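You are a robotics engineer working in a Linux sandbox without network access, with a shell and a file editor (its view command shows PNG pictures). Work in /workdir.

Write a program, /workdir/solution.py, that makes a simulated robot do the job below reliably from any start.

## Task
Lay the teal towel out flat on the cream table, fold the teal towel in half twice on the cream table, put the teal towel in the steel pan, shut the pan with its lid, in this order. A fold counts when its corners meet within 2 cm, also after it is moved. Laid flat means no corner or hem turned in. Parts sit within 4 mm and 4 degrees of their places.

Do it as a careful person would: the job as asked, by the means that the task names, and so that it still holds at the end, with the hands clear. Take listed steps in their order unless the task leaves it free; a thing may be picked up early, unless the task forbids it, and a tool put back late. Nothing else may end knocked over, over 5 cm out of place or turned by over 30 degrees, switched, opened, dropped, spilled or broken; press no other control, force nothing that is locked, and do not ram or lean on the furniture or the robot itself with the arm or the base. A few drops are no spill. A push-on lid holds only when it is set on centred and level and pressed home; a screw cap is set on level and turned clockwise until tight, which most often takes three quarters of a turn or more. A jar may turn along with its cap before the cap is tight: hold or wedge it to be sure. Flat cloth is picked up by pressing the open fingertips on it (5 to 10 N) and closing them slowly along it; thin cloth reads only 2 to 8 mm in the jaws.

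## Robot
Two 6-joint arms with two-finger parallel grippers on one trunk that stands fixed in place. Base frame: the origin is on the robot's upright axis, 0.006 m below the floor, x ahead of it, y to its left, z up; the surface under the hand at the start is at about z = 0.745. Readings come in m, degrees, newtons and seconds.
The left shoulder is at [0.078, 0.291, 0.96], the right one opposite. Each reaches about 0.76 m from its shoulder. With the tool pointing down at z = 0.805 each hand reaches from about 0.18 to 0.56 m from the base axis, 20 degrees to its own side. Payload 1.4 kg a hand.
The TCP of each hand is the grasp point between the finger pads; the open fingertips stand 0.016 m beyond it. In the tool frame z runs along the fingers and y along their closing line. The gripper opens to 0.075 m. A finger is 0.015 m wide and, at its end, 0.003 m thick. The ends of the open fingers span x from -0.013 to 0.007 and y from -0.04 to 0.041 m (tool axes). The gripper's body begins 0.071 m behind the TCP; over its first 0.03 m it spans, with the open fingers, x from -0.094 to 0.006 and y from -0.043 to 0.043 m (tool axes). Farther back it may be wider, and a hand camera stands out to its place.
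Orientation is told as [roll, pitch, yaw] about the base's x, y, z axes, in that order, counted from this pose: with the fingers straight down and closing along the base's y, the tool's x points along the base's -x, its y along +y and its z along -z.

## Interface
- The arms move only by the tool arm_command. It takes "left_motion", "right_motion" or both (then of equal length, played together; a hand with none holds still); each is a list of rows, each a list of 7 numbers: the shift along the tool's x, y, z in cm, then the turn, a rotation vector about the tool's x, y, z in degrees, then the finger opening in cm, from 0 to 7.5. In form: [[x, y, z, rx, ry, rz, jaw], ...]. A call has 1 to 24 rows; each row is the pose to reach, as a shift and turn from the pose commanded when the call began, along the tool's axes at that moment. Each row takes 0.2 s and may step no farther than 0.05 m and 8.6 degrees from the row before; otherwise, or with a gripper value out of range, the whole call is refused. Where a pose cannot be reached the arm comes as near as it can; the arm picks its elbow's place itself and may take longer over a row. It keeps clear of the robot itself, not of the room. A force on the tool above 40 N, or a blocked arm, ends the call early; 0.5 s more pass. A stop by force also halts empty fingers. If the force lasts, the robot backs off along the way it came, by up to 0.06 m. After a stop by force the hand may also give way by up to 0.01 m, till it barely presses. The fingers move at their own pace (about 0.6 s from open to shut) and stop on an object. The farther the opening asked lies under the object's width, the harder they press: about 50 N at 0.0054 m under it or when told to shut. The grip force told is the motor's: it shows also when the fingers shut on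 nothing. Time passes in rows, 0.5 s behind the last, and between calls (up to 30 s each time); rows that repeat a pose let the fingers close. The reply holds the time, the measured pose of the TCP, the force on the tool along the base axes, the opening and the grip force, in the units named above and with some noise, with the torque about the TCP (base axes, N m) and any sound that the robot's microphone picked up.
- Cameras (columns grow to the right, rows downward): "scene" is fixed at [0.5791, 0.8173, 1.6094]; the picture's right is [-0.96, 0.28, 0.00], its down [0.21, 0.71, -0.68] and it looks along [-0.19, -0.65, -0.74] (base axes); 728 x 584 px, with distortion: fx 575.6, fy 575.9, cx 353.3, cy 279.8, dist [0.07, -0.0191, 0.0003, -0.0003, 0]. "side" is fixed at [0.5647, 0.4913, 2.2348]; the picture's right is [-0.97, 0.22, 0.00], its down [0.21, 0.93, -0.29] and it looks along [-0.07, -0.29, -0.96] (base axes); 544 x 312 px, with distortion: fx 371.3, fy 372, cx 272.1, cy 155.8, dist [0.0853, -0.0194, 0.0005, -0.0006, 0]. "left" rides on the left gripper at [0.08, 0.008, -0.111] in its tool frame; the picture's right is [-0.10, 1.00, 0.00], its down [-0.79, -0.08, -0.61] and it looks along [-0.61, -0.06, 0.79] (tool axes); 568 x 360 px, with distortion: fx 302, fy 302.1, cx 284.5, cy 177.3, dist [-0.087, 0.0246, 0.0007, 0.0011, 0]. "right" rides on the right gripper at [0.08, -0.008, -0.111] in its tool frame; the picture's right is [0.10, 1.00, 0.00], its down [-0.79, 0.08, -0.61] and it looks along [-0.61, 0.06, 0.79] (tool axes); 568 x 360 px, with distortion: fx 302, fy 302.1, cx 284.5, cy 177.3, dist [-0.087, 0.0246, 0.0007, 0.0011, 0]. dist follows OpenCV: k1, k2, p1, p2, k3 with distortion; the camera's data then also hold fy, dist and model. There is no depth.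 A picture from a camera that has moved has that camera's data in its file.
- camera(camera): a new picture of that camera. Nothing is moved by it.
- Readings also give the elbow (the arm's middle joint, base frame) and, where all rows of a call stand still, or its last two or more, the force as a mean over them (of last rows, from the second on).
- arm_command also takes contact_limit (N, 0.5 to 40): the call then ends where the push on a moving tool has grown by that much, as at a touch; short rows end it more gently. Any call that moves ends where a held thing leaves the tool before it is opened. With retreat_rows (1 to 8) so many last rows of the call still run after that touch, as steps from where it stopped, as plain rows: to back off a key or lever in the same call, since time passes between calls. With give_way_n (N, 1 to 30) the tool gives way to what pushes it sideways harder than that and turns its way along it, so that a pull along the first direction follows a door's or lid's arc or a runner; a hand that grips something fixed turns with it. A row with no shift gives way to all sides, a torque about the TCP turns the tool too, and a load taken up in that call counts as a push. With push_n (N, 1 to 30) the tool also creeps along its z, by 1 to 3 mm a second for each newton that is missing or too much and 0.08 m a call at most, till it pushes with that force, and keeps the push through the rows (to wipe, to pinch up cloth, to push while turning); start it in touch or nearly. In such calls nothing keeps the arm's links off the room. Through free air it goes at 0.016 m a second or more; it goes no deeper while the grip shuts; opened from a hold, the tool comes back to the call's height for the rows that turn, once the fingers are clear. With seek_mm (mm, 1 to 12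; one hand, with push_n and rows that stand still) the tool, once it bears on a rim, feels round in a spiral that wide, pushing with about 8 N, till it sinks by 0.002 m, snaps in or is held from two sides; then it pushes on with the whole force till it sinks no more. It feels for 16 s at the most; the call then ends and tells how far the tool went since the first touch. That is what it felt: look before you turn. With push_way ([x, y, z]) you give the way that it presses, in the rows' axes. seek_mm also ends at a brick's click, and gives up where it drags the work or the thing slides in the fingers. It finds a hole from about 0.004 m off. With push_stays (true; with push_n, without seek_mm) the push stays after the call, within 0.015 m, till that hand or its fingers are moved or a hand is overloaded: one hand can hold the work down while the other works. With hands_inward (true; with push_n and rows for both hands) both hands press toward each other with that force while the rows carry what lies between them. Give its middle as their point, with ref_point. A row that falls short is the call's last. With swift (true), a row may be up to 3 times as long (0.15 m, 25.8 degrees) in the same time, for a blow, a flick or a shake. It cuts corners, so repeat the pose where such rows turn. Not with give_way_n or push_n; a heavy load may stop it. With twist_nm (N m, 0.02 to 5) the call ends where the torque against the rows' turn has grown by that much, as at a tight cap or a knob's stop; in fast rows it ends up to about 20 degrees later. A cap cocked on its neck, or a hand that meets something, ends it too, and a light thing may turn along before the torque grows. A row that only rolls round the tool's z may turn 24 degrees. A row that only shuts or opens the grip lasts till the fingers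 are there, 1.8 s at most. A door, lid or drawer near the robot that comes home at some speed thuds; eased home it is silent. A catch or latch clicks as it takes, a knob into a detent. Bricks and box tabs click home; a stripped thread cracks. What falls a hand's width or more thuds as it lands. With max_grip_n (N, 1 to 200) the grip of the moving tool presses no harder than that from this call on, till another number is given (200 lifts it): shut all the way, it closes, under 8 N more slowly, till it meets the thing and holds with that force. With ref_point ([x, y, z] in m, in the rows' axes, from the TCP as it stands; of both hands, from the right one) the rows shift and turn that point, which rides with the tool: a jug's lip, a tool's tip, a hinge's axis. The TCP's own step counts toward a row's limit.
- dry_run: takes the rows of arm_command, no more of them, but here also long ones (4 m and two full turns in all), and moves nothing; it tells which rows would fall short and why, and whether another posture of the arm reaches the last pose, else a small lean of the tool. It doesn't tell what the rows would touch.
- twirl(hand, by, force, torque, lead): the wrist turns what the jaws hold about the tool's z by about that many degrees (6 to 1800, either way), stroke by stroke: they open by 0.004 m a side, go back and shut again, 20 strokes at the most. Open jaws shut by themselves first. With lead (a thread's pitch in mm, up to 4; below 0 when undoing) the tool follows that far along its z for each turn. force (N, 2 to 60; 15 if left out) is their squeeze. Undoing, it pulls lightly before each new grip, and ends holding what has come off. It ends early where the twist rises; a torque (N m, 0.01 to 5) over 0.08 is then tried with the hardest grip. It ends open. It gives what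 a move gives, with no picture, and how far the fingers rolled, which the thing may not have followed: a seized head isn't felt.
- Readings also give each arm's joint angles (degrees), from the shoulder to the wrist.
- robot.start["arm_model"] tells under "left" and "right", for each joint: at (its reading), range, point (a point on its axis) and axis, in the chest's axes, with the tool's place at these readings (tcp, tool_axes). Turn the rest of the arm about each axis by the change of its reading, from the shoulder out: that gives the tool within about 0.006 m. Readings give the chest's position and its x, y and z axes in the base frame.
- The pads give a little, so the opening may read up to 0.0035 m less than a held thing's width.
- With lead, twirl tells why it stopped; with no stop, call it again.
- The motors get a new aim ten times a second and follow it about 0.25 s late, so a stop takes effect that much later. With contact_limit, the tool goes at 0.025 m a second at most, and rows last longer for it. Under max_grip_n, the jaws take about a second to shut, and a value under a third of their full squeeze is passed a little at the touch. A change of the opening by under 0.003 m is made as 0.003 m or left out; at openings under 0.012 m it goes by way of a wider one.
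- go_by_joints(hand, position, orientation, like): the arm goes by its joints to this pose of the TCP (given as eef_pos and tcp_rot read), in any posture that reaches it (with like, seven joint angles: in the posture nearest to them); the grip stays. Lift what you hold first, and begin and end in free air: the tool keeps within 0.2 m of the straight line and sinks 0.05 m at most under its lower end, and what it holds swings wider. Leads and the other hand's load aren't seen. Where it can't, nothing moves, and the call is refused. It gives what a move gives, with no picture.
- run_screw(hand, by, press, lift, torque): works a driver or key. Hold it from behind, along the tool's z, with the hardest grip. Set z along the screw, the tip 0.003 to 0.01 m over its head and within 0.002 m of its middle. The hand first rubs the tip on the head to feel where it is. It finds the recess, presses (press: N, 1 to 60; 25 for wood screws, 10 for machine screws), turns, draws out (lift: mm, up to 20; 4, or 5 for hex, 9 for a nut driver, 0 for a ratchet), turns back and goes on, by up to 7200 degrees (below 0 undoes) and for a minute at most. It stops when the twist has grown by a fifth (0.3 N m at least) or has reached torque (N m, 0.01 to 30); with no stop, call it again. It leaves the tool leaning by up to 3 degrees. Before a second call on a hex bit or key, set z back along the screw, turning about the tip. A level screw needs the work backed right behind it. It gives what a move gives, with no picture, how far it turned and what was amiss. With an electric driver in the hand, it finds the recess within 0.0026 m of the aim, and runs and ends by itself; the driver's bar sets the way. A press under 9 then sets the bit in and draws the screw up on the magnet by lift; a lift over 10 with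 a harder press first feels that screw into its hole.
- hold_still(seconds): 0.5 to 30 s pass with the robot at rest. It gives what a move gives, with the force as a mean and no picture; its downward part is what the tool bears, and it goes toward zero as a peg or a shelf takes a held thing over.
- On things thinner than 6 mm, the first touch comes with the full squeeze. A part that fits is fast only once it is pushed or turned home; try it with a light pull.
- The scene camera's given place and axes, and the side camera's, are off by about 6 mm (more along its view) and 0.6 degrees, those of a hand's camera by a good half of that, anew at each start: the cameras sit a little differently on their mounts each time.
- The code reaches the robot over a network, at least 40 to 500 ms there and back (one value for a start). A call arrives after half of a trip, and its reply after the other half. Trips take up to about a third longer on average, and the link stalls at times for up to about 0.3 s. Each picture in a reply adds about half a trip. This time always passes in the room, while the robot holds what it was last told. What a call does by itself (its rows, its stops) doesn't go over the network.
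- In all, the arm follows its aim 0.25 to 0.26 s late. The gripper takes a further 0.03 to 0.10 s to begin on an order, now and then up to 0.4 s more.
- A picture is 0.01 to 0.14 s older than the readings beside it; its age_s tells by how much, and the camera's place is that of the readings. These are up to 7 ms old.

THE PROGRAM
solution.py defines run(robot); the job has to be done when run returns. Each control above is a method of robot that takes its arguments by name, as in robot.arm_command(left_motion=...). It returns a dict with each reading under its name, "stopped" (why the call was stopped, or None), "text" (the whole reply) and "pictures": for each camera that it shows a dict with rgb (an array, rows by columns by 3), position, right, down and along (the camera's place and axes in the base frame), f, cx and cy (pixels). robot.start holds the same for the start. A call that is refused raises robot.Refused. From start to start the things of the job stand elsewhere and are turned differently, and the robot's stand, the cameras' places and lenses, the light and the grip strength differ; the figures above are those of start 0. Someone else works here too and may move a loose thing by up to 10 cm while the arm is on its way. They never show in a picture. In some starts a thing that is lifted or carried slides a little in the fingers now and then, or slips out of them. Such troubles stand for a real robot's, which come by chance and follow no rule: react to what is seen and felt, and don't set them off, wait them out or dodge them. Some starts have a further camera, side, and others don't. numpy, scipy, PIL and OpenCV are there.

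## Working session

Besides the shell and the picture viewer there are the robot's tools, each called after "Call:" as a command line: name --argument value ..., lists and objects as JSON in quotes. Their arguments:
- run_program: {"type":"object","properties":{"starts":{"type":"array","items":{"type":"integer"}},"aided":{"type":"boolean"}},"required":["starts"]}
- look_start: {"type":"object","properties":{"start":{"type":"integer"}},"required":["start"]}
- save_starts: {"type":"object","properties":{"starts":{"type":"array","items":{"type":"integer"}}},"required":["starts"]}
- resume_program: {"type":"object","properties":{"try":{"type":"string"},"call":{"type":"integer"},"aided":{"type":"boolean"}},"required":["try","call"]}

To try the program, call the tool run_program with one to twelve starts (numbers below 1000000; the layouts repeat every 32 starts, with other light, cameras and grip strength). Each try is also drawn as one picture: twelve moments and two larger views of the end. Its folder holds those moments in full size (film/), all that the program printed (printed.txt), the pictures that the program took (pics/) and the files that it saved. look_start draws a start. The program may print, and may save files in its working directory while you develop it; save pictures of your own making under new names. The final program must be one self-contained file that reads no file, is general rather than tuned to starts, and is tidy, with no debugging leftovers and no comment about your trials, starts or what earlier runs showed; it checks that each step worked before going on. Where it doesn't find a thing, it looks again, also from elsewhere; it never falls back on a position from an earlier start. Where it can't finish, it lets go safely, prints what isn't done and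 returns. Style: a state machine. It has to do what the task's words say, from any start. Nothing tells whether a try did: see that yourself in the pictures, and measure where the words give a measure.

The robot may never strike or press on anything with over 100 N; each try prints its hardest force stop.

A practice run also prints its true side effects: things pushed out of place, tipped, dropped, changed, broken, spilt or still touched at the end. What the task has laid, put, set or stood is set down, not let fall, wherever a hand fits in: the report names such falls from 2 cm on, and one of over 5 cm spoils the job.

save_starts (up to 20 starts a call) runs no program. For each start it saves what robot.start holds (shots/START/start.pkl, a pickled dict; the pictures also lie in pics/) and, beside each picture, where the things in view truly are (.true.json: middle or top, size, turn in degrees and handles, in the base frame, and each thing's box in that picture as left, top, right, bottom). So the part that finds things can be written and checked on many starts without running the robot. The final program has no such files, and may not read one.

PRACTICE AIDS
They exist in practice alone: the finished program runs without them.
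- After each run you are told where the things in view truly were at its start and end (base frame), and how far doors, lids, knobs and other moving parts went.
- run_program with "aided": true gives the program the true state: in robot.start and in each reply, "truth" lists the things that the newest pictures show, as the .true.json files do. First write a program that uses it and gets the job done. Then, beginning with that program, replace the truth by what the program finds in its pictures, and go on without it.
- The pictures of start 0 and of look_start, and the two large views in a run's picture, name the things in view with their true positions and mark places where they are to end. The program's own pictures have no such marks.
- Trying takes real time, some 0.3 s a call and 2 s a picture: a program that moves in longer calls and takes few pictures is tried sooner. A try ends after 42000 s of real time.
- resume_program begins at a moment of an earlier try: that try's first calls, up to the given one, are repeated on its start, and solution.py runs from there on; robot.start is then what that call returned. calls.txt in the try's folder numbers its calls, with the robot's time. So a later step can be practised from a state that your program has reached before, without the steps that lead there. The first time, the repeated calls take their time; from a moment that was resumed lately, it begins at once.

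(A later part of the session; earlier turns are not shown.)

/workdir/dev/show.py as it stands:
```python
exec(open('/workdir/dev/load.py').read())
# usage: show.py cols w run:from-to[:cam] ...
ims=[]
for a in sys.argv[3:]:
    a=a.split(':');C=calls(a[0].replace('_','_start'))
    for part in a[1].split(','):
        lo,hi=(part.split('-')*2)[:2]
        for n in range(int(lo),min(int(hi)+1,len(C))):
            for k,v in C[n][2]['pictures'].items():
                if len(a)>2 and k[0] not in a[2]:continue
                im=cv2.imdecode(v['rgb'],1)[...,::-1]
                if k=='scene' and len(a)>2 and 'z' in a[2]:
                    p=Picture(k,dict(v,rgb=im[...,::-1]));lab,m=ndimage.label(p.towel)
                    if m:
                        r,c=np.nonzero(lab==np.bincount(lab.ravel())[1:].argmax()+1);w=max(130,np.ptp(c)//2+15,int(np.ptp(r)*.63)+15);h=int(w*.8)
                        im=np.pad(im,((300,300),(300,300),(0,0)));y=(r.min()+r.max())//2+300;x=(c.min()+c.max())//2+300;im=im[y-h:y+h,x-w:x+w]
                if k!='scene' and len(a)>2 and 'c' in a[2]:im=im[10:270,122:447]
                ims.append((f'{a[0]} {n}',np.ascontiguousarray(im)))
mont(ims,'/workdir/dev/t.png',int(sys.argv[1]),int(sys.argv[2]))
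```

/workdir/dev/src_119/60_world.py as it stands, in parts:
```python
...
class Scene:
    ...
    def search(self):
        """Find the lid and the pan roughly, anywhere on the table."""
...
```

```bash
cd /workdir; sed -n 272,302p src/80_job.py; cat src/72_bundle.py; grep -n "shape\|INSPECT\|DRAG\|STOW\|CHECK\|FOLD" runs/119_start100/log.txt | cut -c1-260 | head -60
```

```text
        self.hands.let_go({old: self.site.axes @ [0, side * 0.09, 0.03]})
        self.body.travel({old: rest_posture(old, 10 * DEG)}, JAW_OPEN)
        self.holder = new
        return State.TAKE_TAIL

    def stretch(self):
        """Pull the towel taut between the hands: the span tells whether they hold opposite corners."""
        self.hands.carry(self.both((-0.06, 0.28, 0.3), (-0.11, 0.3, 0.36)), yaws=self.pointing(110))
        span = self.hands.tighten(0.55)
        dbg("span", span)
        if span > 0.45:
            return State.TAKE_FLAP
        if self.tails < 5:
            return State.HAND_OVER
        raise StepFailed("the hands don't get hold of opposite corners")

    def take_flap(self):
        """Lay the towel down along its diagonal, and move one hand to the corner of the half that lies on top."""
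        body, site = self.body, self.site
        span = length(body.tip("left") - body.tip("right"))
        farther = OTHER[self.scene.nearer_hand(site.p)]
        usual = site.to_base([-0.045, SIDE[farther] * 0.097, 0])
        ahead, aside, _ = at_height(self.scene.handy_spot(usual, {farther: 0.48}) - usual[:2], 0) @ site.axes
        self.hands.carry(self.both((-0.13 + ahead / 2, 0.25, span), (-0.03 + ahead, 0.18, span), (0.14 + ahead, 0.04, span), aside=aside))
        pictures = [body.look(name) for name in HANDS + ("scene",)]
        outline, ends = self.outline(pictures, CLOTH), {hand: body.tip(hand)[:2] for hand in HANDS}
        along = unit(ends["left"] - ends["right"])
        outs = {hand: unit(leftward(along) + SIDE[hand] * 0.25 * along) for hand in HANDS}
        tips = {hand: sum(ends.values()) / 2 + 0.185 * leftward(along) + SIDE[hand] * 0.097 * along for hand in HANDS}
        for hand in HANDS:
            with suppress(StepFailed):


# ---------------------------------------------------------------- handling the twice folded towel

@dataclass
class CornerGrip:
    """The fingers squeeze the open corner from both sides, which lines its layers up and keeps them together.

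    The x axis of the towel's place points to the hems; the corner is at the left end (1) or at the right one (-1).
    """
    hand: str
    end: int
    facing: int  # 1 if the hand faces the way in which the corner points, else -1
    lean: float  # degrees

    def angle(self, place):
        return place.yaw + self.end * np.pi / 4

    def corner(self, place):
        return place.to_base(np.r_[TOWEL_HALF / 2 * [1, self.end], 0])

    def axes(self, angle, more_lean=0.0):
        return tool_axes(angle + np.pi * (self.facing < 0), self.facing * (self.lean + more_lean) * DEG)

    def pose(self, place, depth=0.028):
        """The open fingertips stand just beside the towel; on its edges they would miss the lowest layer."""
        return tip_pose(self.corner(place) - at_height(depth * heading(self.angle(place)), 0), self.axes(self.angle(place)))

    def dragged(self, place, distance, aside):
        """Where the towel ends if the corner is drawn at that angle from its diagonal; it swings in behind."""
        way = bearing(self.corner(place) - place.p) + aside
        turned = level_pose(place.p, place.p[2], place.yaw + aside * (1 - np.exp(-distance / 0.25)))
        return turned.shifted(self.corner(place) - self.corner(turned) + at_height(distance * heading(way), 0))


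class Bundle:
    """Carrying the twice folded towel."""

    # The fingertips on their way down to a place: across, along, height, and their twist in degrees.
    # The towel trails in over the rim, and the last pull goes across; else a corner would stay tucked under.
    LANDING = np.array([(0.015, -0.13, 0.3, 10), (0.015, -0.13, 0.17, 10), (-0.005, -0.06, 0.142, 10), (-0.04, 0.02, 0.11, 15),
                        (-0.014, 0.045, 0.085, 18), (0.03, 0.071, 0.055, 11), (0.06, 0.092, 0.015, 0)])
    LIFTING = np.array([(0.052, 0.08, 0.06), (0.025, 0.05, 0.15), (0, 0.02, 0.28)])
    FULL, RELEASE_JAW, DRAG_DEPTH = 0.009, 0.06, 0.053

    def __init__(self, body, scene, hands):
        self.body, self.scene, self.hands = body, scene, hands
        self.squeeze = 15  # newtons, no more than it takes: a hard grip leaves the corner crumpled

    def grips(self, hand, end, place):
        """The most upright grip that can be made facing either way."""
        for facing in (1, -1):
            options = (CornerGrip(hand, end, facing, lean) for lean in sorted(range(-15, 31, 5), key=abs))
            yield from itertools.islice((grip for grip in options if self.hands.fits(hand, grip.pose(place), JAW_OPEN)), 1)

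    def poses(self, grip, place, rows, lean=0):
        return [self.body.reaching_pose(grip.hand, place.to_base([x, grip.end * y, z]),
                                        grip.axes(grip.angle(place) + grip.end * twist * DEG, lean))
                for x, y, z, twist in rows]

    def landing(self, grip, goal):
        """How far the hand has to depart from the best way of laying the towel down there, and its poses."""
        for lean in sorted(range(-50, 51, 5), key=abs):
            with suppress(StepFailed):
                last = self.poses(grip, goal, self.LANDING[-1:], lean)[0]
                if self.scene.gap_to_things(last.shifted(-0.012 * UP), self.RELEASE_JAW) > 0.004:
                    departure = length(turn_vector(grip.pose(goal).axes.T @ last.axes)) / DEG
                    return departure + abs(grip.lean), self.poses(grip, goal, [self.LANDING[0], *refined(self.LANDING)], lean)
        return np.inf, None

    def stower(self):
        return self.scene.nearer_hand(self.scene.places["pan"].p)

    def plan(self, grips):
        """The best of these grips, the place in the pan, and the poses that lay the towel there; None if none will do."""
        pan = self.scene.places["pan"]
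        goals = [level_pose(pan.p, pan.p[2], pan.yaw + half_turn) for half_turn in (0, np.pi)]
        options = [(*self.landing(grip, goal), grip, goal) for grip, goal in itertools.product(grips, goals)]
        cost, poses, grip, goal = min(options, key=lambda option: option[0], default=(np.inf,) * 4)
        return (grip, goal, poses) if cost < 75 else None

    def plan_drag(self, end, place):
        """The grip with which a hand draws the towel to where the stower can take it, and the place where it ends."""
        stower, options = self.stower(), []
        grips = [grip for hand in (OTHER[stower], stower) for grip in self.grips(hand, end, place)]
        for grip, distance, aside in itertools.product(grips, np.arange(0.05, 0.36, 0.02), np.arange(-60, 61, 15) * DEG):
            goal = grip.dragged(place, distance, aside)
            room = self.scene.room_at(border(goal.p, goal.yaw, TOWEL_HALF / 2)).min()
            if room > 0.005 and self.hands.fits(grip.hand, grip.pose(goal, self.DRAG_DEPTH), 0.025):
                cost = distance + 0.05 * abs(aside) + 8 * max(0.0, 0.025 - room)
                options += [(cost - 5 * spare, grip, goal, grip.dragged(place, distance - spare, aside)) for spare in (0.03, 0.012, 0)]
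        for _, grip, goal, short in sorted(options, key=lambda option: option[0]):
            if all(self.plan(self.grips(stower, end, near)) for near in (short, goal)):
                return grip, goal
        raise StepFailed("the folded towel lies out of reach")

    def take(self, grip, place):
        """Get hold of all four layers; gives the towel's place as seen from close by."""
        hands, out, expected = self.hands, heading(grip.angle(place)), grip.corner(place)[:2]
        self.body.travel({OTHER[grip.hand]: rest_posture(OTHER[grip.hand], 30 * DEG)})
        corner = hands.hover(grip.hand, grip.pose(place), 2.5 * CLOTH, walls=False).square_corner(out, expected)
        place = place.shifted(at_height(corner - expected, 0))
        hands.press(grip.hand, [(grip.pose(place), jaw) for jaw in np.linspace(JAW_OPEN, 0, 13)], 4, self.squeeze)
        dbg_end("took", grip, place)
        return place

    def let_go(self, grip):
        """Open the fingers, and pat down the ridge that they have made."""
        body, hand = self.body, grip.hand
        self.hands.put_down({hand: np.zeros(2)}, 0.015, self.RELEASE_JAW)
        over = body.aimed_pose(hand)
        pat = over.shifted(at_height(-0.008 * grip.facing * heading(body.yaw(hand)), self.scene.table_z + 0.012 - over.to_base(TIP)[2]))
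        body.move({hand: [(pose, 0.02) for pose in (over, over, pat, pat, pat, over)]}, 0.3)

    def drag(self, grip, place, goal):
        """Draw the towel along under the fingertips, which moves all its layers alike."""
        start, end = (grip.pose(spot, self.DRAG_DEPTH).shifted(UP * 0.002) for spot in (place, goal))
        self.body.travel({OTHER[grip.hand]: rest_posture(OTHER[grip.hand], 30 * DEG)})
        self.body.go_to(grip.hand, start.shifted(UP * 0.06), 0.025)
        self.hands.guide({grip.hand: [start.towards(end, share) for share in (0, *np.linspace(0, 1, 8), 1)] + [end.shifted(UP * 0.09)]}, 0.25)
        dbg_end("off", grip, goal)

    def lift(self, grip, place, over):
        """Raise the towel from its place, and swing it to that pose."""
        hand = grip.hand
        self.hands.carry({hand: place.to_base(self.LIFTING * [1, grip.end, 1])}, 0.4)
        postures = np.linspace(self.body.aimed_posture(hand), posture_for(hand, over), 10)[1:]
        self.hands.guide({hand: [forward(hand, posture)[0] for posture in postures]}, 0.4)

    def lay(self, grip, poses):
        self.hands.guide({grip.hand: poses}, 0.4)
        dbg("laid", self.body.opening(grip.hand))
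        self.let_go(grip)
9:52 t103 INSPECT 
11:     58 shape [443, 12] yaw 58 area 0.036 size [220, 245] w [180, 225] l [182, 143] ang [115, 140, 99, 105] rag 44 | open 0.28 [[560, 77, 5], [478, -63, 2], [489, -4, 71], [361, 116, 2]]
27:165 t314 INSPECT 
29:     171 shape [424, 143] yaw -1 area 0.125 size [313, 444] w [289, 293] l [406, 441] ang [99, 104, 94, 100] rag 24 | open 0.96 [[568, 364, 2], [561, -80, 2], [267, -44, 6], [275, 356, 5]]
34:222 t417 INSPECT 
36:     228 shape [504, 141] yaw 0 area 0.130 size [304, 450] w [291, 288] l [443, 442] ang [93, 98, 106, 101] rag 12 | open 0.99 [[658, 365, 3], [660, -76, 2], [367, -74, 6], [362, 369, 2]]
37:228 t430 FOLD_ONCE 
38:260 t496 INSPECT 
40:     266 shape [380, 114] yaw 0 area 0.066 size [156, 452] w [149, 141] l [438, 445] ang [97, 111, 114, 99] rag 9 | gaps [5, 1, 5] [2, 1, 9] at [[456, -104, 7], [456, 339, 11]]
41:266 t510 FOLD_AGAIN 
48:298 t572 INSPECT 
50:     302 shape [394, 232] yaw -2 area 0.033 size [152, 231] w [145, 147] l [218, 223] ang [95, 113, 106, 102] rag 6 | GAP 11 [[0, -2, 2], [5, -1, 7], [-2, -4, 14], [-2, 7, 25]] at [461, 123]
51:302 t581 CHECK_FOLD 
54:315 t608 STOW 
56:317 t612 DRAG_NEAR 
59:321 t626 INSPECT 
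61:     325 shape [388, 173] yaw -18 area 0.034 size [151, 247] w [145, 141] l [221, 226] ang [96, 108, 109, 108] rag 18 | GAP 12 [[0, -2, 2], [4, -3, 7], [-3, -4, 14], [0, 8, 23]] at [424, 57]
74:408 t786 INSPECT 
76:     414 shape [317, 208] yaw -31 area 0.063 size [234, 488] w [254, 39] l [395, 482] ang [84, 126, 153, 83] rag 11 | open 0.48 [[278, 371, 4], [273, -64, 10], [384, 157, 2], [553, 367, 28]]
93:549 t1049 INSPECT 
95:     555 shape [423, 140] yaw -1 area 0.129 size [306, 445] w [285, 291] l [441, 440] ang [107, 95, 90, 105] rag 17 | open 0.98 [[565, 361, 2], [563, -83, 2], [267, -74, 4], [276, 365, 2]]
97:559 t1076 INSPECT 
99:     565 shape [442, 139] yaw 0 area 0.133 size [299, 455] w [293, 293] l [452, 446] ang [105, 97, 90, 106] rag 4 | open 1.0 [[593, 364, 2], [595, -83, 2], [297, -81, 4], [296, 368, 2]]
100:565 t1089 FOLD_ONCE 
101:595 t1149 INSPECT 
103:     601 shape [382, 108] yaw 0 area 0.066 size [157, 452] w [149, 142] l [443, 445] ang [102, 108, 109, 99] rag 9 | gaps [-7, 0, 6] [-4, 0, 6] at [[448, -110, 8], [454, 337, 8]]
104:601 t1163 FOLD_AGAIN 
111:633 t1225 INSPECT 
113:     637 shape [389, 222] yaw -1 area 0.034 size [154, 244] w [144, 138] l [230, 225] ang [102, 121, 86, 113] rag 10 | GAP 13 [[6, -2, 2], [-1, -1, 7], [-4, -5, 16], [-2, 8, 20]] at [455, 120]
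129:748 t1444 INSPECT 
131:     754 shape [361, 167] yaw 9 area 0.075 size [289, 419] w [43, 281] l [402, 436] ang [157, 99, 121, 99] rag 42 | open 0.6 [[271, 300, 10], [247, -55, 3], [539, -14, 8], [308, 252, 2]]
```

```bash
cd /workdir; cat src/60_world.py; cat dev/load.py; cat dev/t115.py
```

```text
# ---------------------------------------------------------------- what is known of the table

class Scene:
    """The table, the lid and the pan, and the looks that keep their places up to date."""

    SURE, LIKELY = 0.7, 0.5

    def __init__(self, body):
        self.body = body
        self.table_z = 0.74
        self.places = {}
        self.table = None

    def clear_view(self, points):
        """Draw the arms in so that the scene camera sees these points."""
        camera = self.body.lenses["scene"].told.p
        goals = {}
        for hand in HANDS:
            def cost(swing):
                balls = arm_balls(hand, rest_posture(hand, swing))
                gaps = segment_distance(balls[:, None, :3], points[None], camera) - balls[:, 3:]
                return np.mean(gaps.min(axis=0) < 0.02) + 0.03 * abs(swing - 15 * DEG)

            goals[hand] = rest_posture(hand, min(np.arange(-30, 121, 15) * DEG, key=cost))
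        self.body.travel(goals, JAW_OPEN)

    def sighting(self, hand, target, axes, distance):
        """The pose from which the hand's camera has the target between the open fingertips."""
        lens = self.body.calibration.mount(hand).p
        return Pose(target - axes @ (lens + distance * unit(np.array([0.008, 0, FINGERTIP]) - lens)), axes)

    def viewpoints(self, hand, target, distances):
        """Postures in free air from which a hand sees the target."""
        slants = np.array([-24, -12, 0, 12, 24]) * DEG
        poses = (self.sighting(hand, target, turn([aside, -ahead, 0]) @ tool_axes(yaw * DEG), distance)
                 for yaw, ahead, aside, distance in itertools.product(range(-140, 141, 20), slants, slants, distances))
        postures = (posture_for(hand, pose) for pose in poses
                    if pose.p[2] > self.table_z + 0.13 and pose.p[0] < 0.62 and self.body.reaches(hand, pose, 7 * DEG))
        return [posture for posture in postures if posture[2] < 132 * DEG]

    def view(self, hand, target, distance, slant=0.0):
        """A picture of a place on the table from above; slant is the level part of the unit vector to the camera."""
        body, target, other = self.body, at_height(target, self.table_z), OTHER[hand]
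        options = [q for q in self.viewpoints(hand, target, (distance, 1.25 * distance)) if body.has_room(hand, forward(hand, q)[0])]
        now = {name: body.posture(name) for name in HANDS}

        def crowded(posture):
            return arms_gap({**now, hand: posture}) < 0.05

        def cost(posture):
            sight = (forward(hand, posture)[0] @ body.calibration.mount(hand)).p - target
            return (length(unit(sight)[:2] - slant) + length(sight) + 0.12 * length(posture - now[hand])
                    + max(0.0, abs(posture[4]) - 20 * DEG) + (2 if body.holds(other) else 0.25) * crowded(posture))

        if options:
            best = min(options, key=cost)
            if crowded(best) and not body.holds(other):
                body.travel({other: rest_posture(other, 15 * DEG)})
            body.travel({hand: best}, JAW_OPEN)
        return body.look(hand)

    def low_view(self, hand, target, out):
        """A picture of an edge of the towel from the side out, as flat as there is room for; None if there is none."""
        body, target = self.body, at_height(target, self.table_z)
        for lean, distance in itertools.product((28, 22, 16, 10), (0.225, 0.26)):
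            pose = self.sighting(hand, target, tool_axes(bearing(-out), lean * DEG), distance)
            way = [pose.shifted(UP * 0.08), pose]
            if self.gap_to_things(pose, JAW_OPEN) > 0.015 and all(body.reaches(hand, p) and body.has_room(hand, p) for p in way):
                for step in way:
                    body.go_to(hand, step, JAW_OPEN)
                picture = body.look(hand)
                body.go_to(hand, way[0])
                return self.without_walls(picture)
        return None

    def close_view(self, hand, target, slant=0.0):
        return self.without_walls(self.view(hand, target, 0.29, slant))

    def without_walls(self, picture):
        """Mask the walls of the pan, which mirror the towel."""
        before, picture.hidden = picture.hidden, np.zeros_like(picture.hidden)
        for wall in SOLIDS["pan"]:
            picture.hide_hull(self.places["pan"].to_base(box_corners(wall + [[-0.003], [0.003]])))
        picture.towel[picture.hidden > 0] = 0
        picture.hidden |= before
        return picture

    def gap_to_things(self, pose, jaw, names=("lid", "pan")):
        """How far a hand at this pose is from the lid and from the pan."""
        balls = np.vstack([HAND_BALLS[:2] + [0, side * jaw / 2, 0, -0.004] for side in (1, -1)] + [HAND_BALLS[2:]])
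        return min((box_gap(place.from_base(pose.to_base(balls[:, :3])), balls[:, 3], box)
                    for name, place in self.places.items() if name in names for box in SOLIDS[name]), default=np.inf)

    def room_at(self, points, names=("lid", "pan")):
        """How far each point is from the table's edge, the lid and the pan."""
        to_things = [outside(self.places[name], OUTER_HALF, points) for name in names]
        return np.min([-outside(self.table, TABLE_HALF, points), *to_things], axis=0)

    def handy_spot(self, spot, reaches, clear_of=("lid", "pan")):
        """A place near that spot on the table, clear of the robot and within these distances of its shoulders."""
        grid = plan_grid(spot, 0, 0.2, 0.01).reshape(-1, 2)
        lacks = [length(grid - SHOULDER[hand][:2]) - reach for hand, reach in reaches.items()]
        lacks += [2 * (0.05 - self.room_at(grid, clear_of)), 2 * (0.27 - grid[:, 0])]
        return grid[(length(grid - spot[:2]) + 3 * np.maximum(lacks, 0).sum(axis=0)).argmin()]

    def floor(self, spot):
        """The height of what a towel lies on there."""
        return self.table_z + SOLIDS["lid"][0, 1, 2] * (outside(self.places["lid"], OUTER_HALF, spot) < 0)

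    def tour(self, hand, targets):
        """Pictures of each target from postures as unlike as can be."""
        chosen = []
        away = rest_posture(OTHER[hand], 70 * DEG)
        for target, count in targets:
            options = [q for q in self.viewpoints(hand, target, (0.36, 0.46, 0.6))
                       if arms_gap({hand: q, OTHER[hand]: away}) > 0.04]
            for _ in range(count if options else 0):
                chosen.append(max(options, key=lambda q: min([length((q - c) * [1, 1, 1, 1, 1.5, 1]) for c in chosen] + [2])
                                  - 3 * length(forward(hand, q)[0].p - target)))
        pictures = []
        while chosen:
            chosen.sort(key=lambda q: -np.abs(q - self.body.posture(hand)).max())
            try:
                self.body.travel({hand: chosen.pop(), OTHER[hand]: away}, JAW_OPEN)
            except StepFailed:
                self.body.draw_in(hand)
            pictures.append(self.body.look(hand))
        return pictures

    def search(self):
        """Find the lid and the pan roughly, anywhere on the table."""
        area = at_height(plan_grid((0.42, 0), 0, 0.6, 0.1)[:, 3:10].reshape(-1, 2), self.table_z)
        self.clear_view(area)
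        found = {}
        pictures = [self.body.look("scene")]
        for swing in (-35, 0, 35, 70, None):
            for picture, name in itertools.product(pictures, FRAMES):
                score, place = search_frame(picture, name, self.table_z,
                                            avoid=found["lid"][1] if name == "pan" and "lid" in found else None)
                if score > found.get(name, (0.45,))[0]:
                    found[name] = (score, place)
            if swing is None or len(found) == 2 and min(score for score, _ in found.values()) > 0.55:
                break
            self.body.travel({hand: rest_posture(hand, swing * DEG) for hand in HANDS})
            pictures = [self.body.look(hand) for hand in HANDS]
        if len(found) < 2:
            raise StepFailed("the lid or the pan wasn't found")
        self.places = {name: place for name, (_, place) in found.items()}

    def calibrate(self):
        """Look at the lid and the pan with every camera, and fit one true frame to it all."""
        self.search()
        pictures = [self.body.look("scene")]
        for hand in HANDS:
            near, far = sorted((place.p for place in self.places.values()), key=lambda p: length(p - SHOULDER[hand]))
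            pictures += self.tour(hand, [(far, 3), (near, 4)])
        self.fit_to(pictures)
        self.table = find_table(pictures, self.places)

    def camera_fixes(self, name, pictures, known, doubt):
        """Place a thing by the first of the known cameras that sees it well, and then all cameras by the thing."""
        showing = [p for p in pictures if p.name == "scene" or length(p.project(self.places[name].p) - p.middle) < 150]
        for picture in sorted(showing, key=lambda p: length((p.camera.p - self.places[name].p)[:2])):
            if picture.name in known and self.locate(name, [picture]):
                break
        return [fix_camera(p, name, self.places[name], doubt if p.name in known else 8) for p in showing]

    def fit_to(self, pictures):
        """First by the lid, which is hard to mistake, then by both things."""
        fixes, misfits = [], []
        for names, doubt in ((["lid"], 8), (FRAMES, 4), (FRAMES, 1.5)):
            known = {fix.picture.name for fix in fixes} | {"scene"}
            fixes = [fix for name in names for fix in self.camera_fixes(name, pictures, known, doubt) if fix]
            if fixes:
                self.places, misfits = self.body.calibration.fit(fixes, self.places, pictures)
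                self.table_z = self.places["lid"].p[2]
        agreeing = Counter(fix.picture.name for fix, misfit in zip(fixes, misfits) if misfit < 5)
        if min(agreeing[hand] for hand in HANDS) < 2:
            raise StepFailed("the cameras don't agree")

    def nearer_hand(self, point):
        return min(HANDS, key=lambda hand: length((point[:2] - SHOULDER[hand][:2])))

    def locate(self, name, pictures):
        """Bring a thing's place up to date; False if the pictures don't show it near its last place."""
        known = self.places[name]
        place, share = refine_place(pictures, name, known)
        if share < self.SURE or length(place.p - known.p) > 0.01:
            other = next(self.places[key] for key in FRAMES if key != name)
            for picture in pictures:
                score, rough = search_frame(picture, name, self.table_z, known.p, 0.36, avoid=other)
                if rough is not None:
                    anew, agreeing = refine_place(pictures, name, rough, (9, 5, 3))
                    if agreeing > share + (-0.05 if score > 0.62 else 0.1):
                        place, share = anew, agreeing
        if share > self.LIKELY:
            self.places[name] = place
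        return share > self.LIKELY

    def has_moved(self, name):
        """Whether the scene camera shows a thing at another place than its last."""
        known = self.places[name]
        self.locate(name, [self.body.look("scene")])
        if length(self.places[name].p - known.p) < 0.015 and abs(wrap(self.places[name].yaw - known.yaw, np.pi)) < 4 * DEG:
            self.places[name] = known
        return self.places[name] is not known

    def find(self, name):
        """Look at a thing from close by and, if it isn't there, search for it."""
        for distance in (0.4, 0.55, 0.45):
            centre = self.places[name].p
            if self.locate(name, [self.view(self.nearer_hand(centre), centre, distance)]):
                return self.places[name]
            if distance > 0.5:
                self.search()
        raise StepFailed(f"the {name} wasn't found")

    def showing_towel(self, pictures):
        """These pictures and, until one shows the towel, more: of the inside of the pan, then of the rest of the table."""
        for spot in [self.places["pan"].p, *(np.array([0.4, y]) for y in (0.0, -0.3, 0.3, -0.55, 0.55))]:
            with suppress(StepFailed):
                Outline(pictures, self.table_z, self.table.p, 0.65)
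                break
            pictures = pictures + [self.view(self.nearer_hand(spot), spot, 0.45)]
        return pictures

    def survey(self, pictures, height, centre, beside):
        """The towel's outline, with further looks at the parts that these pictures don't show."""
        for _ in range(4):
            outline = Outline(pictures, self.table_z + height, centre, 0.65, True, beside)
            if len(outline.cut_off) < 12:
                break
            spot = outline.cut_off[length(outline.cut_off - outline.cells.mean(axis=0)).argmax()]
            pictures = pictures + [self.view(self.nearer_hand(spot), spot, 0.38)]
        return outline

    def overview(self, centre):
        """A picture of the table with the arms out of the way; things that were moved are found anew."""
        around = plan_grid(centre, 0, 0.28, 0.07).reshape(-1, 2)
        rims = [border(place.p, place.yaw, OUTER_HALF)[::5] for place in self.places.values()]
        self.clear_view(at_height(np.vstack([around] + rims), self.table_z))
        picture = self.body.look("scene")
        for name in FRAMES:
            if not self.locate(name, [picture]):
                centre = self.places[name].p
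                self.locate(name, [self.view(self.nearer_hand(centre), centre, 0.45)])
        for wall in SOLIDS["pan"]:
            picture.hide_hull(self.places["pan"].to_base(box_corners(wall)))
        return picture
import glob,pickle,json,sys,time
sys.path.insert(0,'/workdir/dev')
from mont import mont
for f in sorted(glob.glob('/workdir/src/*.py')): exec(compile(open(f).read(),f,'exec'))
np.set_printoptions(precision=3,suppress=True,linewidth=200)
SHOTS=sorted(int(f.split('/')[-1]) for f in glob.glob('/workdir/shots/*'))
def shot(s):
    d=pickle.load(open(f'/workdir/shots/{s}/start.pkl','rb'))
    t=json.load(open(f'/workdir/shots/{s}/pics/000_scene.true.json'))['things']
    return d,{x['name'].split()[-1]:x for x in t}
def rpose(d,h): return Pose(np.array(d[h+'_eef_pos']),Rotation.from_euler('xyz',d[h+'_tcp_rot'],degrees=True).as_matrix()@TOOL_DOWN)
def calls(run):
    out=[]
    with open(f'/workdir/runs/{run}/calls.pkl','rb') as f:
        while True:
            try: out.append(pickle.load(f))
            except EOFError: return out
def decode(r):
    r=dict(r);r['pictures']={k:dict(v,rgb=cv2.imdecode(v['rgb'],1)) for k,v in r['pictures'].items()};return r
class Replay:
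    class Refused(Exception):pass
    def __init__(s,run):
        s.c=calls(run);s.n=0;s.truth={};s.start=s.get(0)
    def get(s,n):
        r=decode(s.c[n][2])
        for x in r.get('truth') or []: s.truth[x['name'].split()[-1]]=x
        return r
    def __getattr__(s,name):
        def call(**kw):
            s.n+=1;assert s.c[s.n][0]==name,(s.n,name);return s.get(s.n)
        return call
def picture_at(R,b,n):
    k=n
    while 'left_eef_pos' not in R.c[k][2]:k-=1
    b.readings=R.c[k][2];R.n=n-1;p=b.look(R.c[n][1]['camera']);p.n=n;p.readings=b.readings;return p
import io,zlib,os,re
def snaps(run):
    out={}
    with open(f'/workdir/runs/{run}/snaps.pkl','rb') as f:
        while True:
            try:n,b=pickle.load(f);out[n]=b
            except EOFError:return out
class _U(pickle.Unpickler):
    def persistent_load(s,k): return s.R if k=='ROBOT' else globals()[k]
def job_at(run,n,R=None):
    S=snaps(run);k=max(x for x in S if x<=n);u=_U(io.BytesIO(zlib.decompress(S[k])));u.R=R or Replay(run);u.R.n=k;return u.load(),u.R
def runs(k): return [os.path.basename(d) for d in sorted(glob.glob(f'/workdir/runs/{k}_*'))]
def logs(run,word): return [int(m.group(1)) for m in re.finditer(r'^ *(\d+) (?:t\d+ )?'+word,open(f'/workdir/runs/{run}/log.txt').read(),re.M)]
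def pics(R,b,lo,hi): return [picture_at(R,b,n) for n in range(lo,hi+1) if R.c[n][0]=='camera']
dbg=dbg_lid=dbg_shape=dbg_end=lambda *a:None
exec(open('/workdir/dev/load.py').read())
E=[]
for run in runs(sys.argv[1]):
    R=Replay(run);ends=logs(run,'shape')
    for n in logs(run,'INSPECT'):
        e=min([i for i in ends if i>n],default=None);job,_=job_at(run,n,R)
        if e is None or job.folds==2 or e>n+12: continue
        P=pics(R,job.body,n,e);R.get(e);T=R.truth['towel'];c=np.array(T['own_corners'])[:,:2]
        if job.folds==0 and T['lies_open']<.9: continue
        for w in SOLIDS['pan']: P[0].hide_hull(job.scene.places['pan'].to_base(box_corners(w)))
        o=[]
        for k in (0,1):
            if k: b=[p.camera.p for p in P[1:3]];[line_up(p,P[0],job.site.p+UP*CLOTH*(.6+job.folds)) for p in P[1:3]];sh=[((p.camera.p-q)[:2]*1e3).round().astype(int).tolist() for p,q in zip(P[1:],b)]
            s=Shape(Outline(P,job.scene.table_z+.0025*2**job.folds,job.site.p,.4,True,job.scene.places['pan']),job.site.yaw)
            o.append((bool(s.is_neat(job.folds)),max(length(c-v).min() for (a,_),v in s.corners.items() if a==1 or not job.folds),s))
        E.append([o[0][1],o[1][1]])
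        if o[0][0]!=o[1][0]: print(run,n,job.folds,T['lies_open'],o[0][0],o[1][0],sh,s.widths,round(s.outline.area,3),np.round(np.array(list(s.angles.values()))/DEG))
print(len(E),np.mean(E,0),np.percentile(E,90,axis=0))
```

```bash
cd /workdir; cat > dev/t116.py <<'E'
import re,glob,sys
import numpy as np
rows=[]
for k in sys.argv[1:]:
  for f in sorted(glob.glob(f'runs/{k}_*/log.txt')):
    L=open(f).read().splitlines();st=None;prev=None
    for i,l in enumerate(L):
        m=re.match(r'(\d+) t\d+ (\w+)',l)
        if m: prev,st=st,m.group(2)
        m=re.search(r'(\d+) shape .* area ([\d.]+) size (\[.*?\]) w (\[.*?\]) l (\[.*?\]) ang (\[.*?\]) rag (\d+) \| GAP (\d+)',l)
        if m and prev in('FOLD_AGAIN','DRAG_NEAR','STOW'):
            n,a,s,w,le,an,r,g=map(eval,m.groups())
            why=[k for k,ok in dict(w=min(w)>124,s0=s[0]<167,a=a>.028,l=min(le)>190,s1=s[1]<243,ang=max(an[0],an[3])<140,rag=r<17.5).items() if not ok]
            rows.append((prev,s,r,g,why))
            if why: print(f.split('/')[1],n,prev,a,s,w,le,an,r,'GAP',g,why)
for p in('FOLD_AGAIN','DRAG_NEAR','STOW'):
    R=[r for r in rows if r[0]==p];print(p,len(R),sum(bool(r[4]) for r in R),np.percentile([r[1] for r in R],[10,50,90],axis=0).T,np.percentile([r[2] for r in R],[50,90]))
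E
python3 dev/t116.py 114 115 116 117 118 119
```

```text
115_start79 783 FOLD_AGAIN 0.035 [152, 245] [138, 146] [234, 224] [123, 121, 84, 107] 7 GAP 16 ['s1']
118_start93 317 FOLD_AGAIN 0.034 [147, 246] [135, 138] [222, 236] [114, 114, 111, 109] 9 GAP 19 ['s1']
119_start100 325 DRAG_NEAR 0.034 [151, 247] [145, 141] [221, 226] [96, 108, 109, 108] 18 GAP 12 ['s1', 'rag']
119_start100 637 FOLD_AGAIN 0.034 [154, 244] [144, 138] [230, 225] [102, 121, 86, 113] 10 GAP 13 ['s1']
119_start205 312 STOW 0.033 [157, 247] [144, 111] [222, 217] [116, 113, 99, 125] 20 GAP 28 ['w', 's1', 'rag']
119_start73 417 STOW 0.032 [168, 229] [163, 149] [143, 222] [92, 110, 110, 111] 31 GAP 38 ['s0', 'l', 'rag']
119_start89 266 DRAG_NEAR 0.035 [158, 250] [142, 146] [221, 224] [126, 113, 131, 101] 15 GAP 18 ['s1']
119_start89 495 STOW 0.033 [157, 229] [152, 123] [224, 217] [102, 103, 117, 116] 12 GAP 28 ['w']
119_start89 909 DRAG_NEAR 0.035 [156, 253] [140, 128] [238, 221] [129, 122, 111, 104] 16 GAP 12 ['s1']
FOLD_AGAIN 46 3 [[149.  152.  156. ]
 [226.5 233.  240.5]] [ 8. 11.]
DRAG_NEAR 24 3 [[151.  153.  158. ]
 [228.3 233.  245.5]] [ 8.  14.7]
STOW 24 3 [[154.  156.  158.7]
 [225.3 232.  236. ]] [ 9. 13.]
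```

```bash
cd /workdir; python3 dev/t109.py 119_100:322-325 119_100:634-637 2>&1 | tail -3; cat dev/t109.py
```

```text
exec(open('/workdir/dev/load.py').read())
ims=[]
for a in sys.argv[1:]:
    run,rg=a.replace('_','_start').split(':');lo,hi=map(int,rg.split('-'));job,R=job_at(run,lo)
    for p in pics(R,job.body,lo,hi):
        im=p.rgb[...,::-1].copy()
        for m,c in((p.towel,(0,0,255)),(p.hidden,(255,0,255))): cv2.drawContours(im,cv2.findContours((m>0).astype(np.uint8),cv2.RETR_LIST,1)[0],-1,c,1)
        ims.append((f'{run} {p.n}',im))
mont(ims,'/workdir/dev/t.png',3,560)
```

View /workdir/dev/t.png

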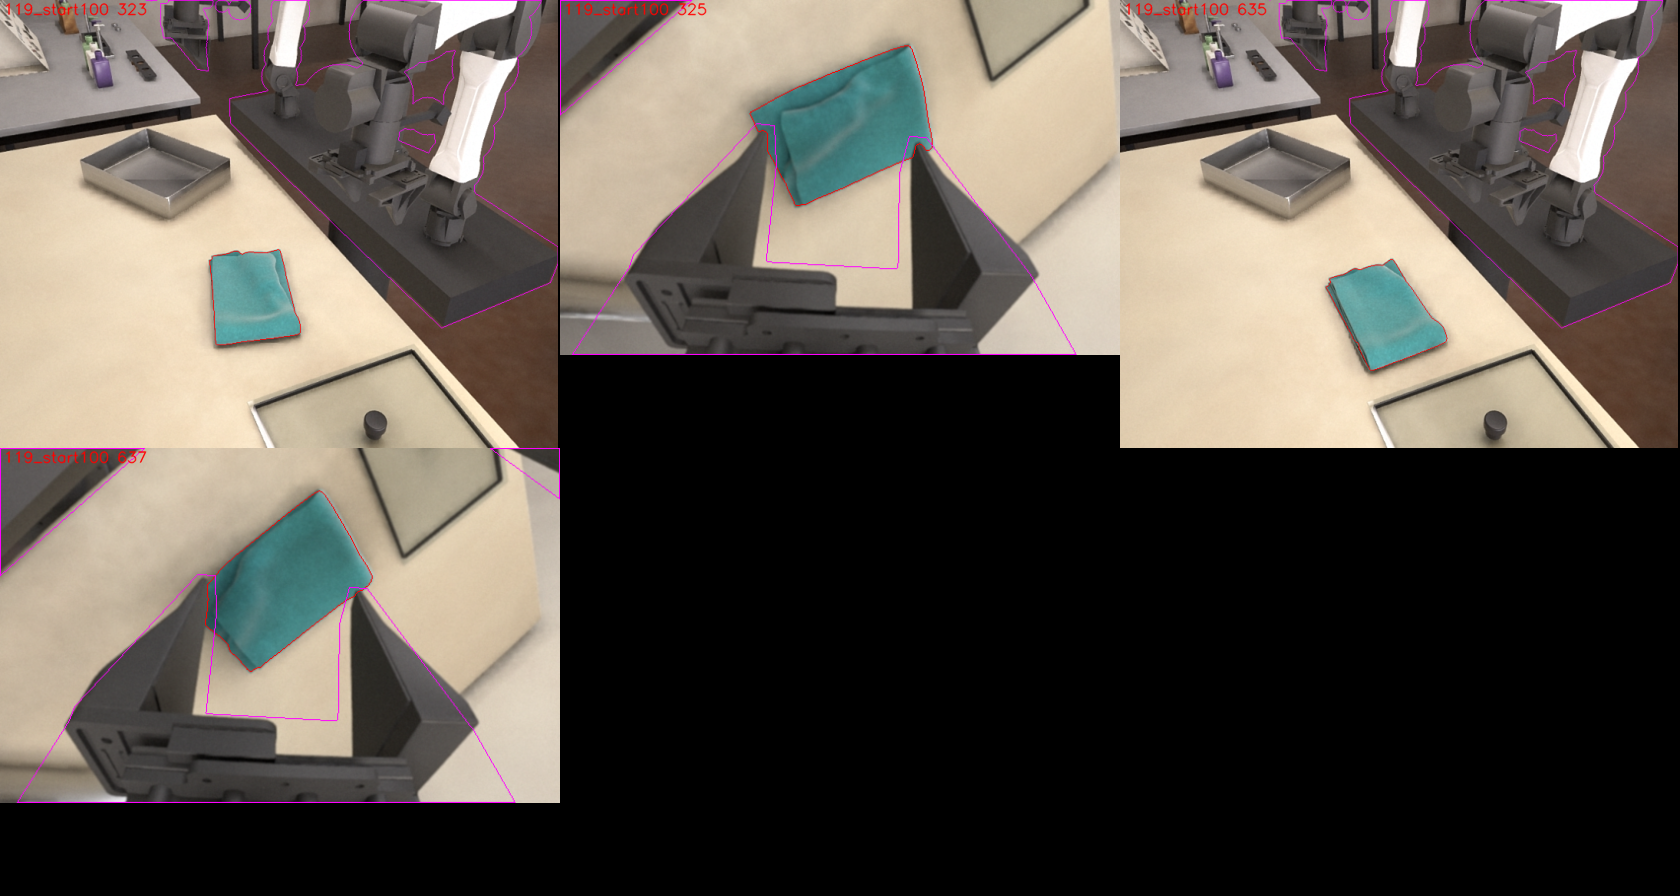

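```bash
cd /workdir; python3 dev/t116.py $(seq 100 113) | cut -c1-150; grep -n "pair\|fold2\|stack \|FOLD_\|shape.*gaps\|shape.*GAP\|err" runs/119_start101/log.txt | cut -c1-240
```

```text
110_start43 692 STOW 0.032 [160, 237] [149, 123] [209, 209] [100, 109, 118, 141] 15 GAP 34 ['w', 'ang']
110_start56 642 STOW 0.031 [156, 230] [148, 110] [218, 213] [106, 115, 113, 104] 22 GAP 18 ['w', 'rag']
110_start57 332 FOLD_AGAIN 0.036 [152, 244] [137, 143] [220, 228] [115, 115, 130, 109] 12 GAP 25 ['s1']
113_start67 757 FOLD_AGAIN 0.037 [160, 250] [144, 150] [228, 243] [87, 137, 114, 105] 8 GAP 30 ['s1']
113_start68 245 FOLD_AGAIN 0.036 [153, 256] [132, 146] [224, 244] [135, 122, 118, 100] 13 GAP 26 ['s1']
113_start69 388 STOW 0.028 [156, 213] [144, 123] [209, 192] [109, 115, 115, 82] 19 GAP 14 ['w', 'a', 'rag']
113_start76 367 FOLD_AGAIN 0.034 [150, 245] [142, 137] [229, 224] [102, 114, 122, 107] 12 GAP 22 ['s1']
FOLD_AGAIN 28 4 [[150.  152.  154.3]
 [227.7 234.  244.3]] [ 8.  12.3]
DRAG_NEAR 13 0 [[149.  152.  156. ]
 [228.4 235.  238.8]] [ 8.  10.8]
STOW 15 3 [[153.  156.  158.6]
 [222.4 230.  237.6]] [11.  18.2]
2:     35 lid err [0, 2, 0] 0.4 pan err [-1, 1, 0] 0.1 table err [-13, -10, 0] -0.2
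4:     39 locate left True 0.91 moved 3 lid err [-2, 4, 0] -0.3
49:283 t485 FOLD_ONCE 
51:     318 shape [406, -7] yaw -1 area 0.067 size [157, 460] w [142, 145] l [454, 448] ang [107, 103, 88, 103] rag 11 | gaps [7, -9, 1] [-1, 4, 6] at [[471, -225, 14], [478, 219, 8]]
52:318 t548 FOLD_AGAIN 
53:     324 pair 2 3 [[2, -5], [1, -1]]
59:     368 pair 2 22 [[-7, -4], [2, 4]]
60:     371 fold2 left 12 -25 [485, 27] shift [1, 3] open 0.0035
63:     378 shape [408, 123] yaw -1 area 0.033 size [149, 226] w [140, 143] l [215, 215] ang [108, 121, 96, 115] rag 6 | GAP 23 [[-3, 5, 12], [6, -5, 13], [-3, -11, 20], [0, 12, 37]] at [479, 20]
66:     391 stack 24n8l52c0 true 23 [[-5, -5], [5, 5], [-4, 11], [-2, -12]]
68:     397 shape [408, 114] yaw -1 area 0.035 size [153, 236] w [141, 142] l [221, 225] ang [116, 120, 98, 123] rag 8 | GAP 23 [[-3, 5, 12], [6, -5, 13], [-3, -11, 20], [0, 12, 37]] at [479, 20]
96:557 t939 FOLD_ONCE 
98:     592 shape [407, -13] yaw 1 area 0.065 size [155, 464] w [146, 119] l [445, 442] ang [111, 110, 120, 111] rag 20 | gaps [8, 5, 7] [2, -2, 5] at [[465, -218, 24], [474, 214, 8]]
99:592 t1004 FOLD_AGAIN 
100:     598 pair 2 1 [[1, -1], [3, -3]]
104:     629 pair 5 37 [[-10, 11], [-3, 6]]
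105:     632 fold2 left 6 -20 [480, 44] shift [7, 10] open 0.0043
108:     640 shape [397, 142] yaw -1 area 0.033 size [154, 230] w [147, 141] l [205, 209] ang [101, 119, 130, 107] rag 14 | GAP 13 [[-2, -4, 15], [6, 1, 21], [2, -2, 33], [-5, 7, 46]] at [464, 42]
111:     653 stack 37n6l43c0 true 13 [[-4, 3], [4, -3], [0, 0], [-7, -8]]
113:     659 shape [397, 133] yaw 0 area 0.035 size [162, 238] w [146, 151] l [214, 205] ang [104, 123, 117, 109] rag 15 | GAP 13 [[-2, -4, 15], [6, 1, 21], [2, -2, 33], [-5, 7, 46]] at [464, 42]
145:811 t1364 FOLD_ONCE 
147:     846 shape [409, -7] yaw 0 area 0.065 size [155, 454] w [147, 129] l [436, 448] ang [102, 114, 113, 93] rag 14 | gaps [17, -1, 4] [-9, 1, 5] at [[472, -221, 23], [471, 219, 8]]
148:846 t1427 FOLD_AGAIN 
149:     852 pair 9 1 [[1, -1], [-8, -1]]
152:     869 pair 2 12 [[-24, 7], [-7, 6]]
153:     872 fold2 left 12 -25 [496, 24] shift [5, 14] open 0.0035
156:     879 shape [418, 120] yaw 0 area 0.033 size [152, 224] w [144, 142] l [218, 211] ang [102, 118, 101, 108] rag 5 | GAP 37 [[-4, -6, 8], [-20, -1, 9], [8, -4, 14], [15, 12, 30]] at [484, 15]
159:     892 stack 21n10l12c0 true 37 [[8, 3], [-8, -3], [20, 1], [27, -16]]
161:     898 shape [416, 113] yaw 0 area 0.034 size [152, 230] w [145, 145] l [223, 218] ang [100, 113, 106, 109] rag 6 | GAP 37 [[-4, -6, 8], [-20, -1, 9], [8, -4, 14], [15, 12, 30]] at [484, 15]
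```

```bash
cd /workdir; python3 dev/show.py 3 560 119_101:586-592 119_101:612-632 119_101:641-653 2>&1 | tail -3; sed -n 96,112p runs/119_start101/log.txt | cut -c1-200
```

```text
557 t939 FOLD_ONCE 
586 t990 INSPECT 
     592 shape [407, -13] yaw 1 area 0.065 size [155, 464] w [146, 119] l [445, 442] ang [111, 110, 120, 111] rag 20 | gaps [8, 5, 7] [2, -2, 5] at [[465, -218, 24], [474, 214, 8]]
592 t1004 FOLD_AGAIN 
     598 pair 2 1 [[1, -1], [3, -3]]
     609 took 2 0.0035 True
     622 took 2 0.0043 True
     622 held2 o4.3 [[30, -24, -3], [45, -2, -2]]
     629 pair 5 37 [[-10, 11], [-3, 6]]
     632 fold2 left 6 -20 [480, 44] shift [7, 10] open 0.0043
     633 held2 o4.3 [[15, -26, 21], [45, 3, 7]]
635 t1069 INSPECT 
     640 shape [397, 142] yaw -1 area 0.033 size [154, 230] w [147, 141] l [205, 209] ang [101, 119, 130, 107] rag 14 | GAP 13 [[-2, -4, 15], [6, 1, 21], [2, -2, 33], [-5, 7, 46]] at [464, 42]
640 t1078 CHECK_FOLD 
     653 stacks [13, 12, 10] [7, 6, 6] [17, 16, 16]
     653 stack 37n6l43c0 true 13 [[-4, 3], [4, -3], [0, 0], [-7, -8]]
653 t1098 INSPECT 
```

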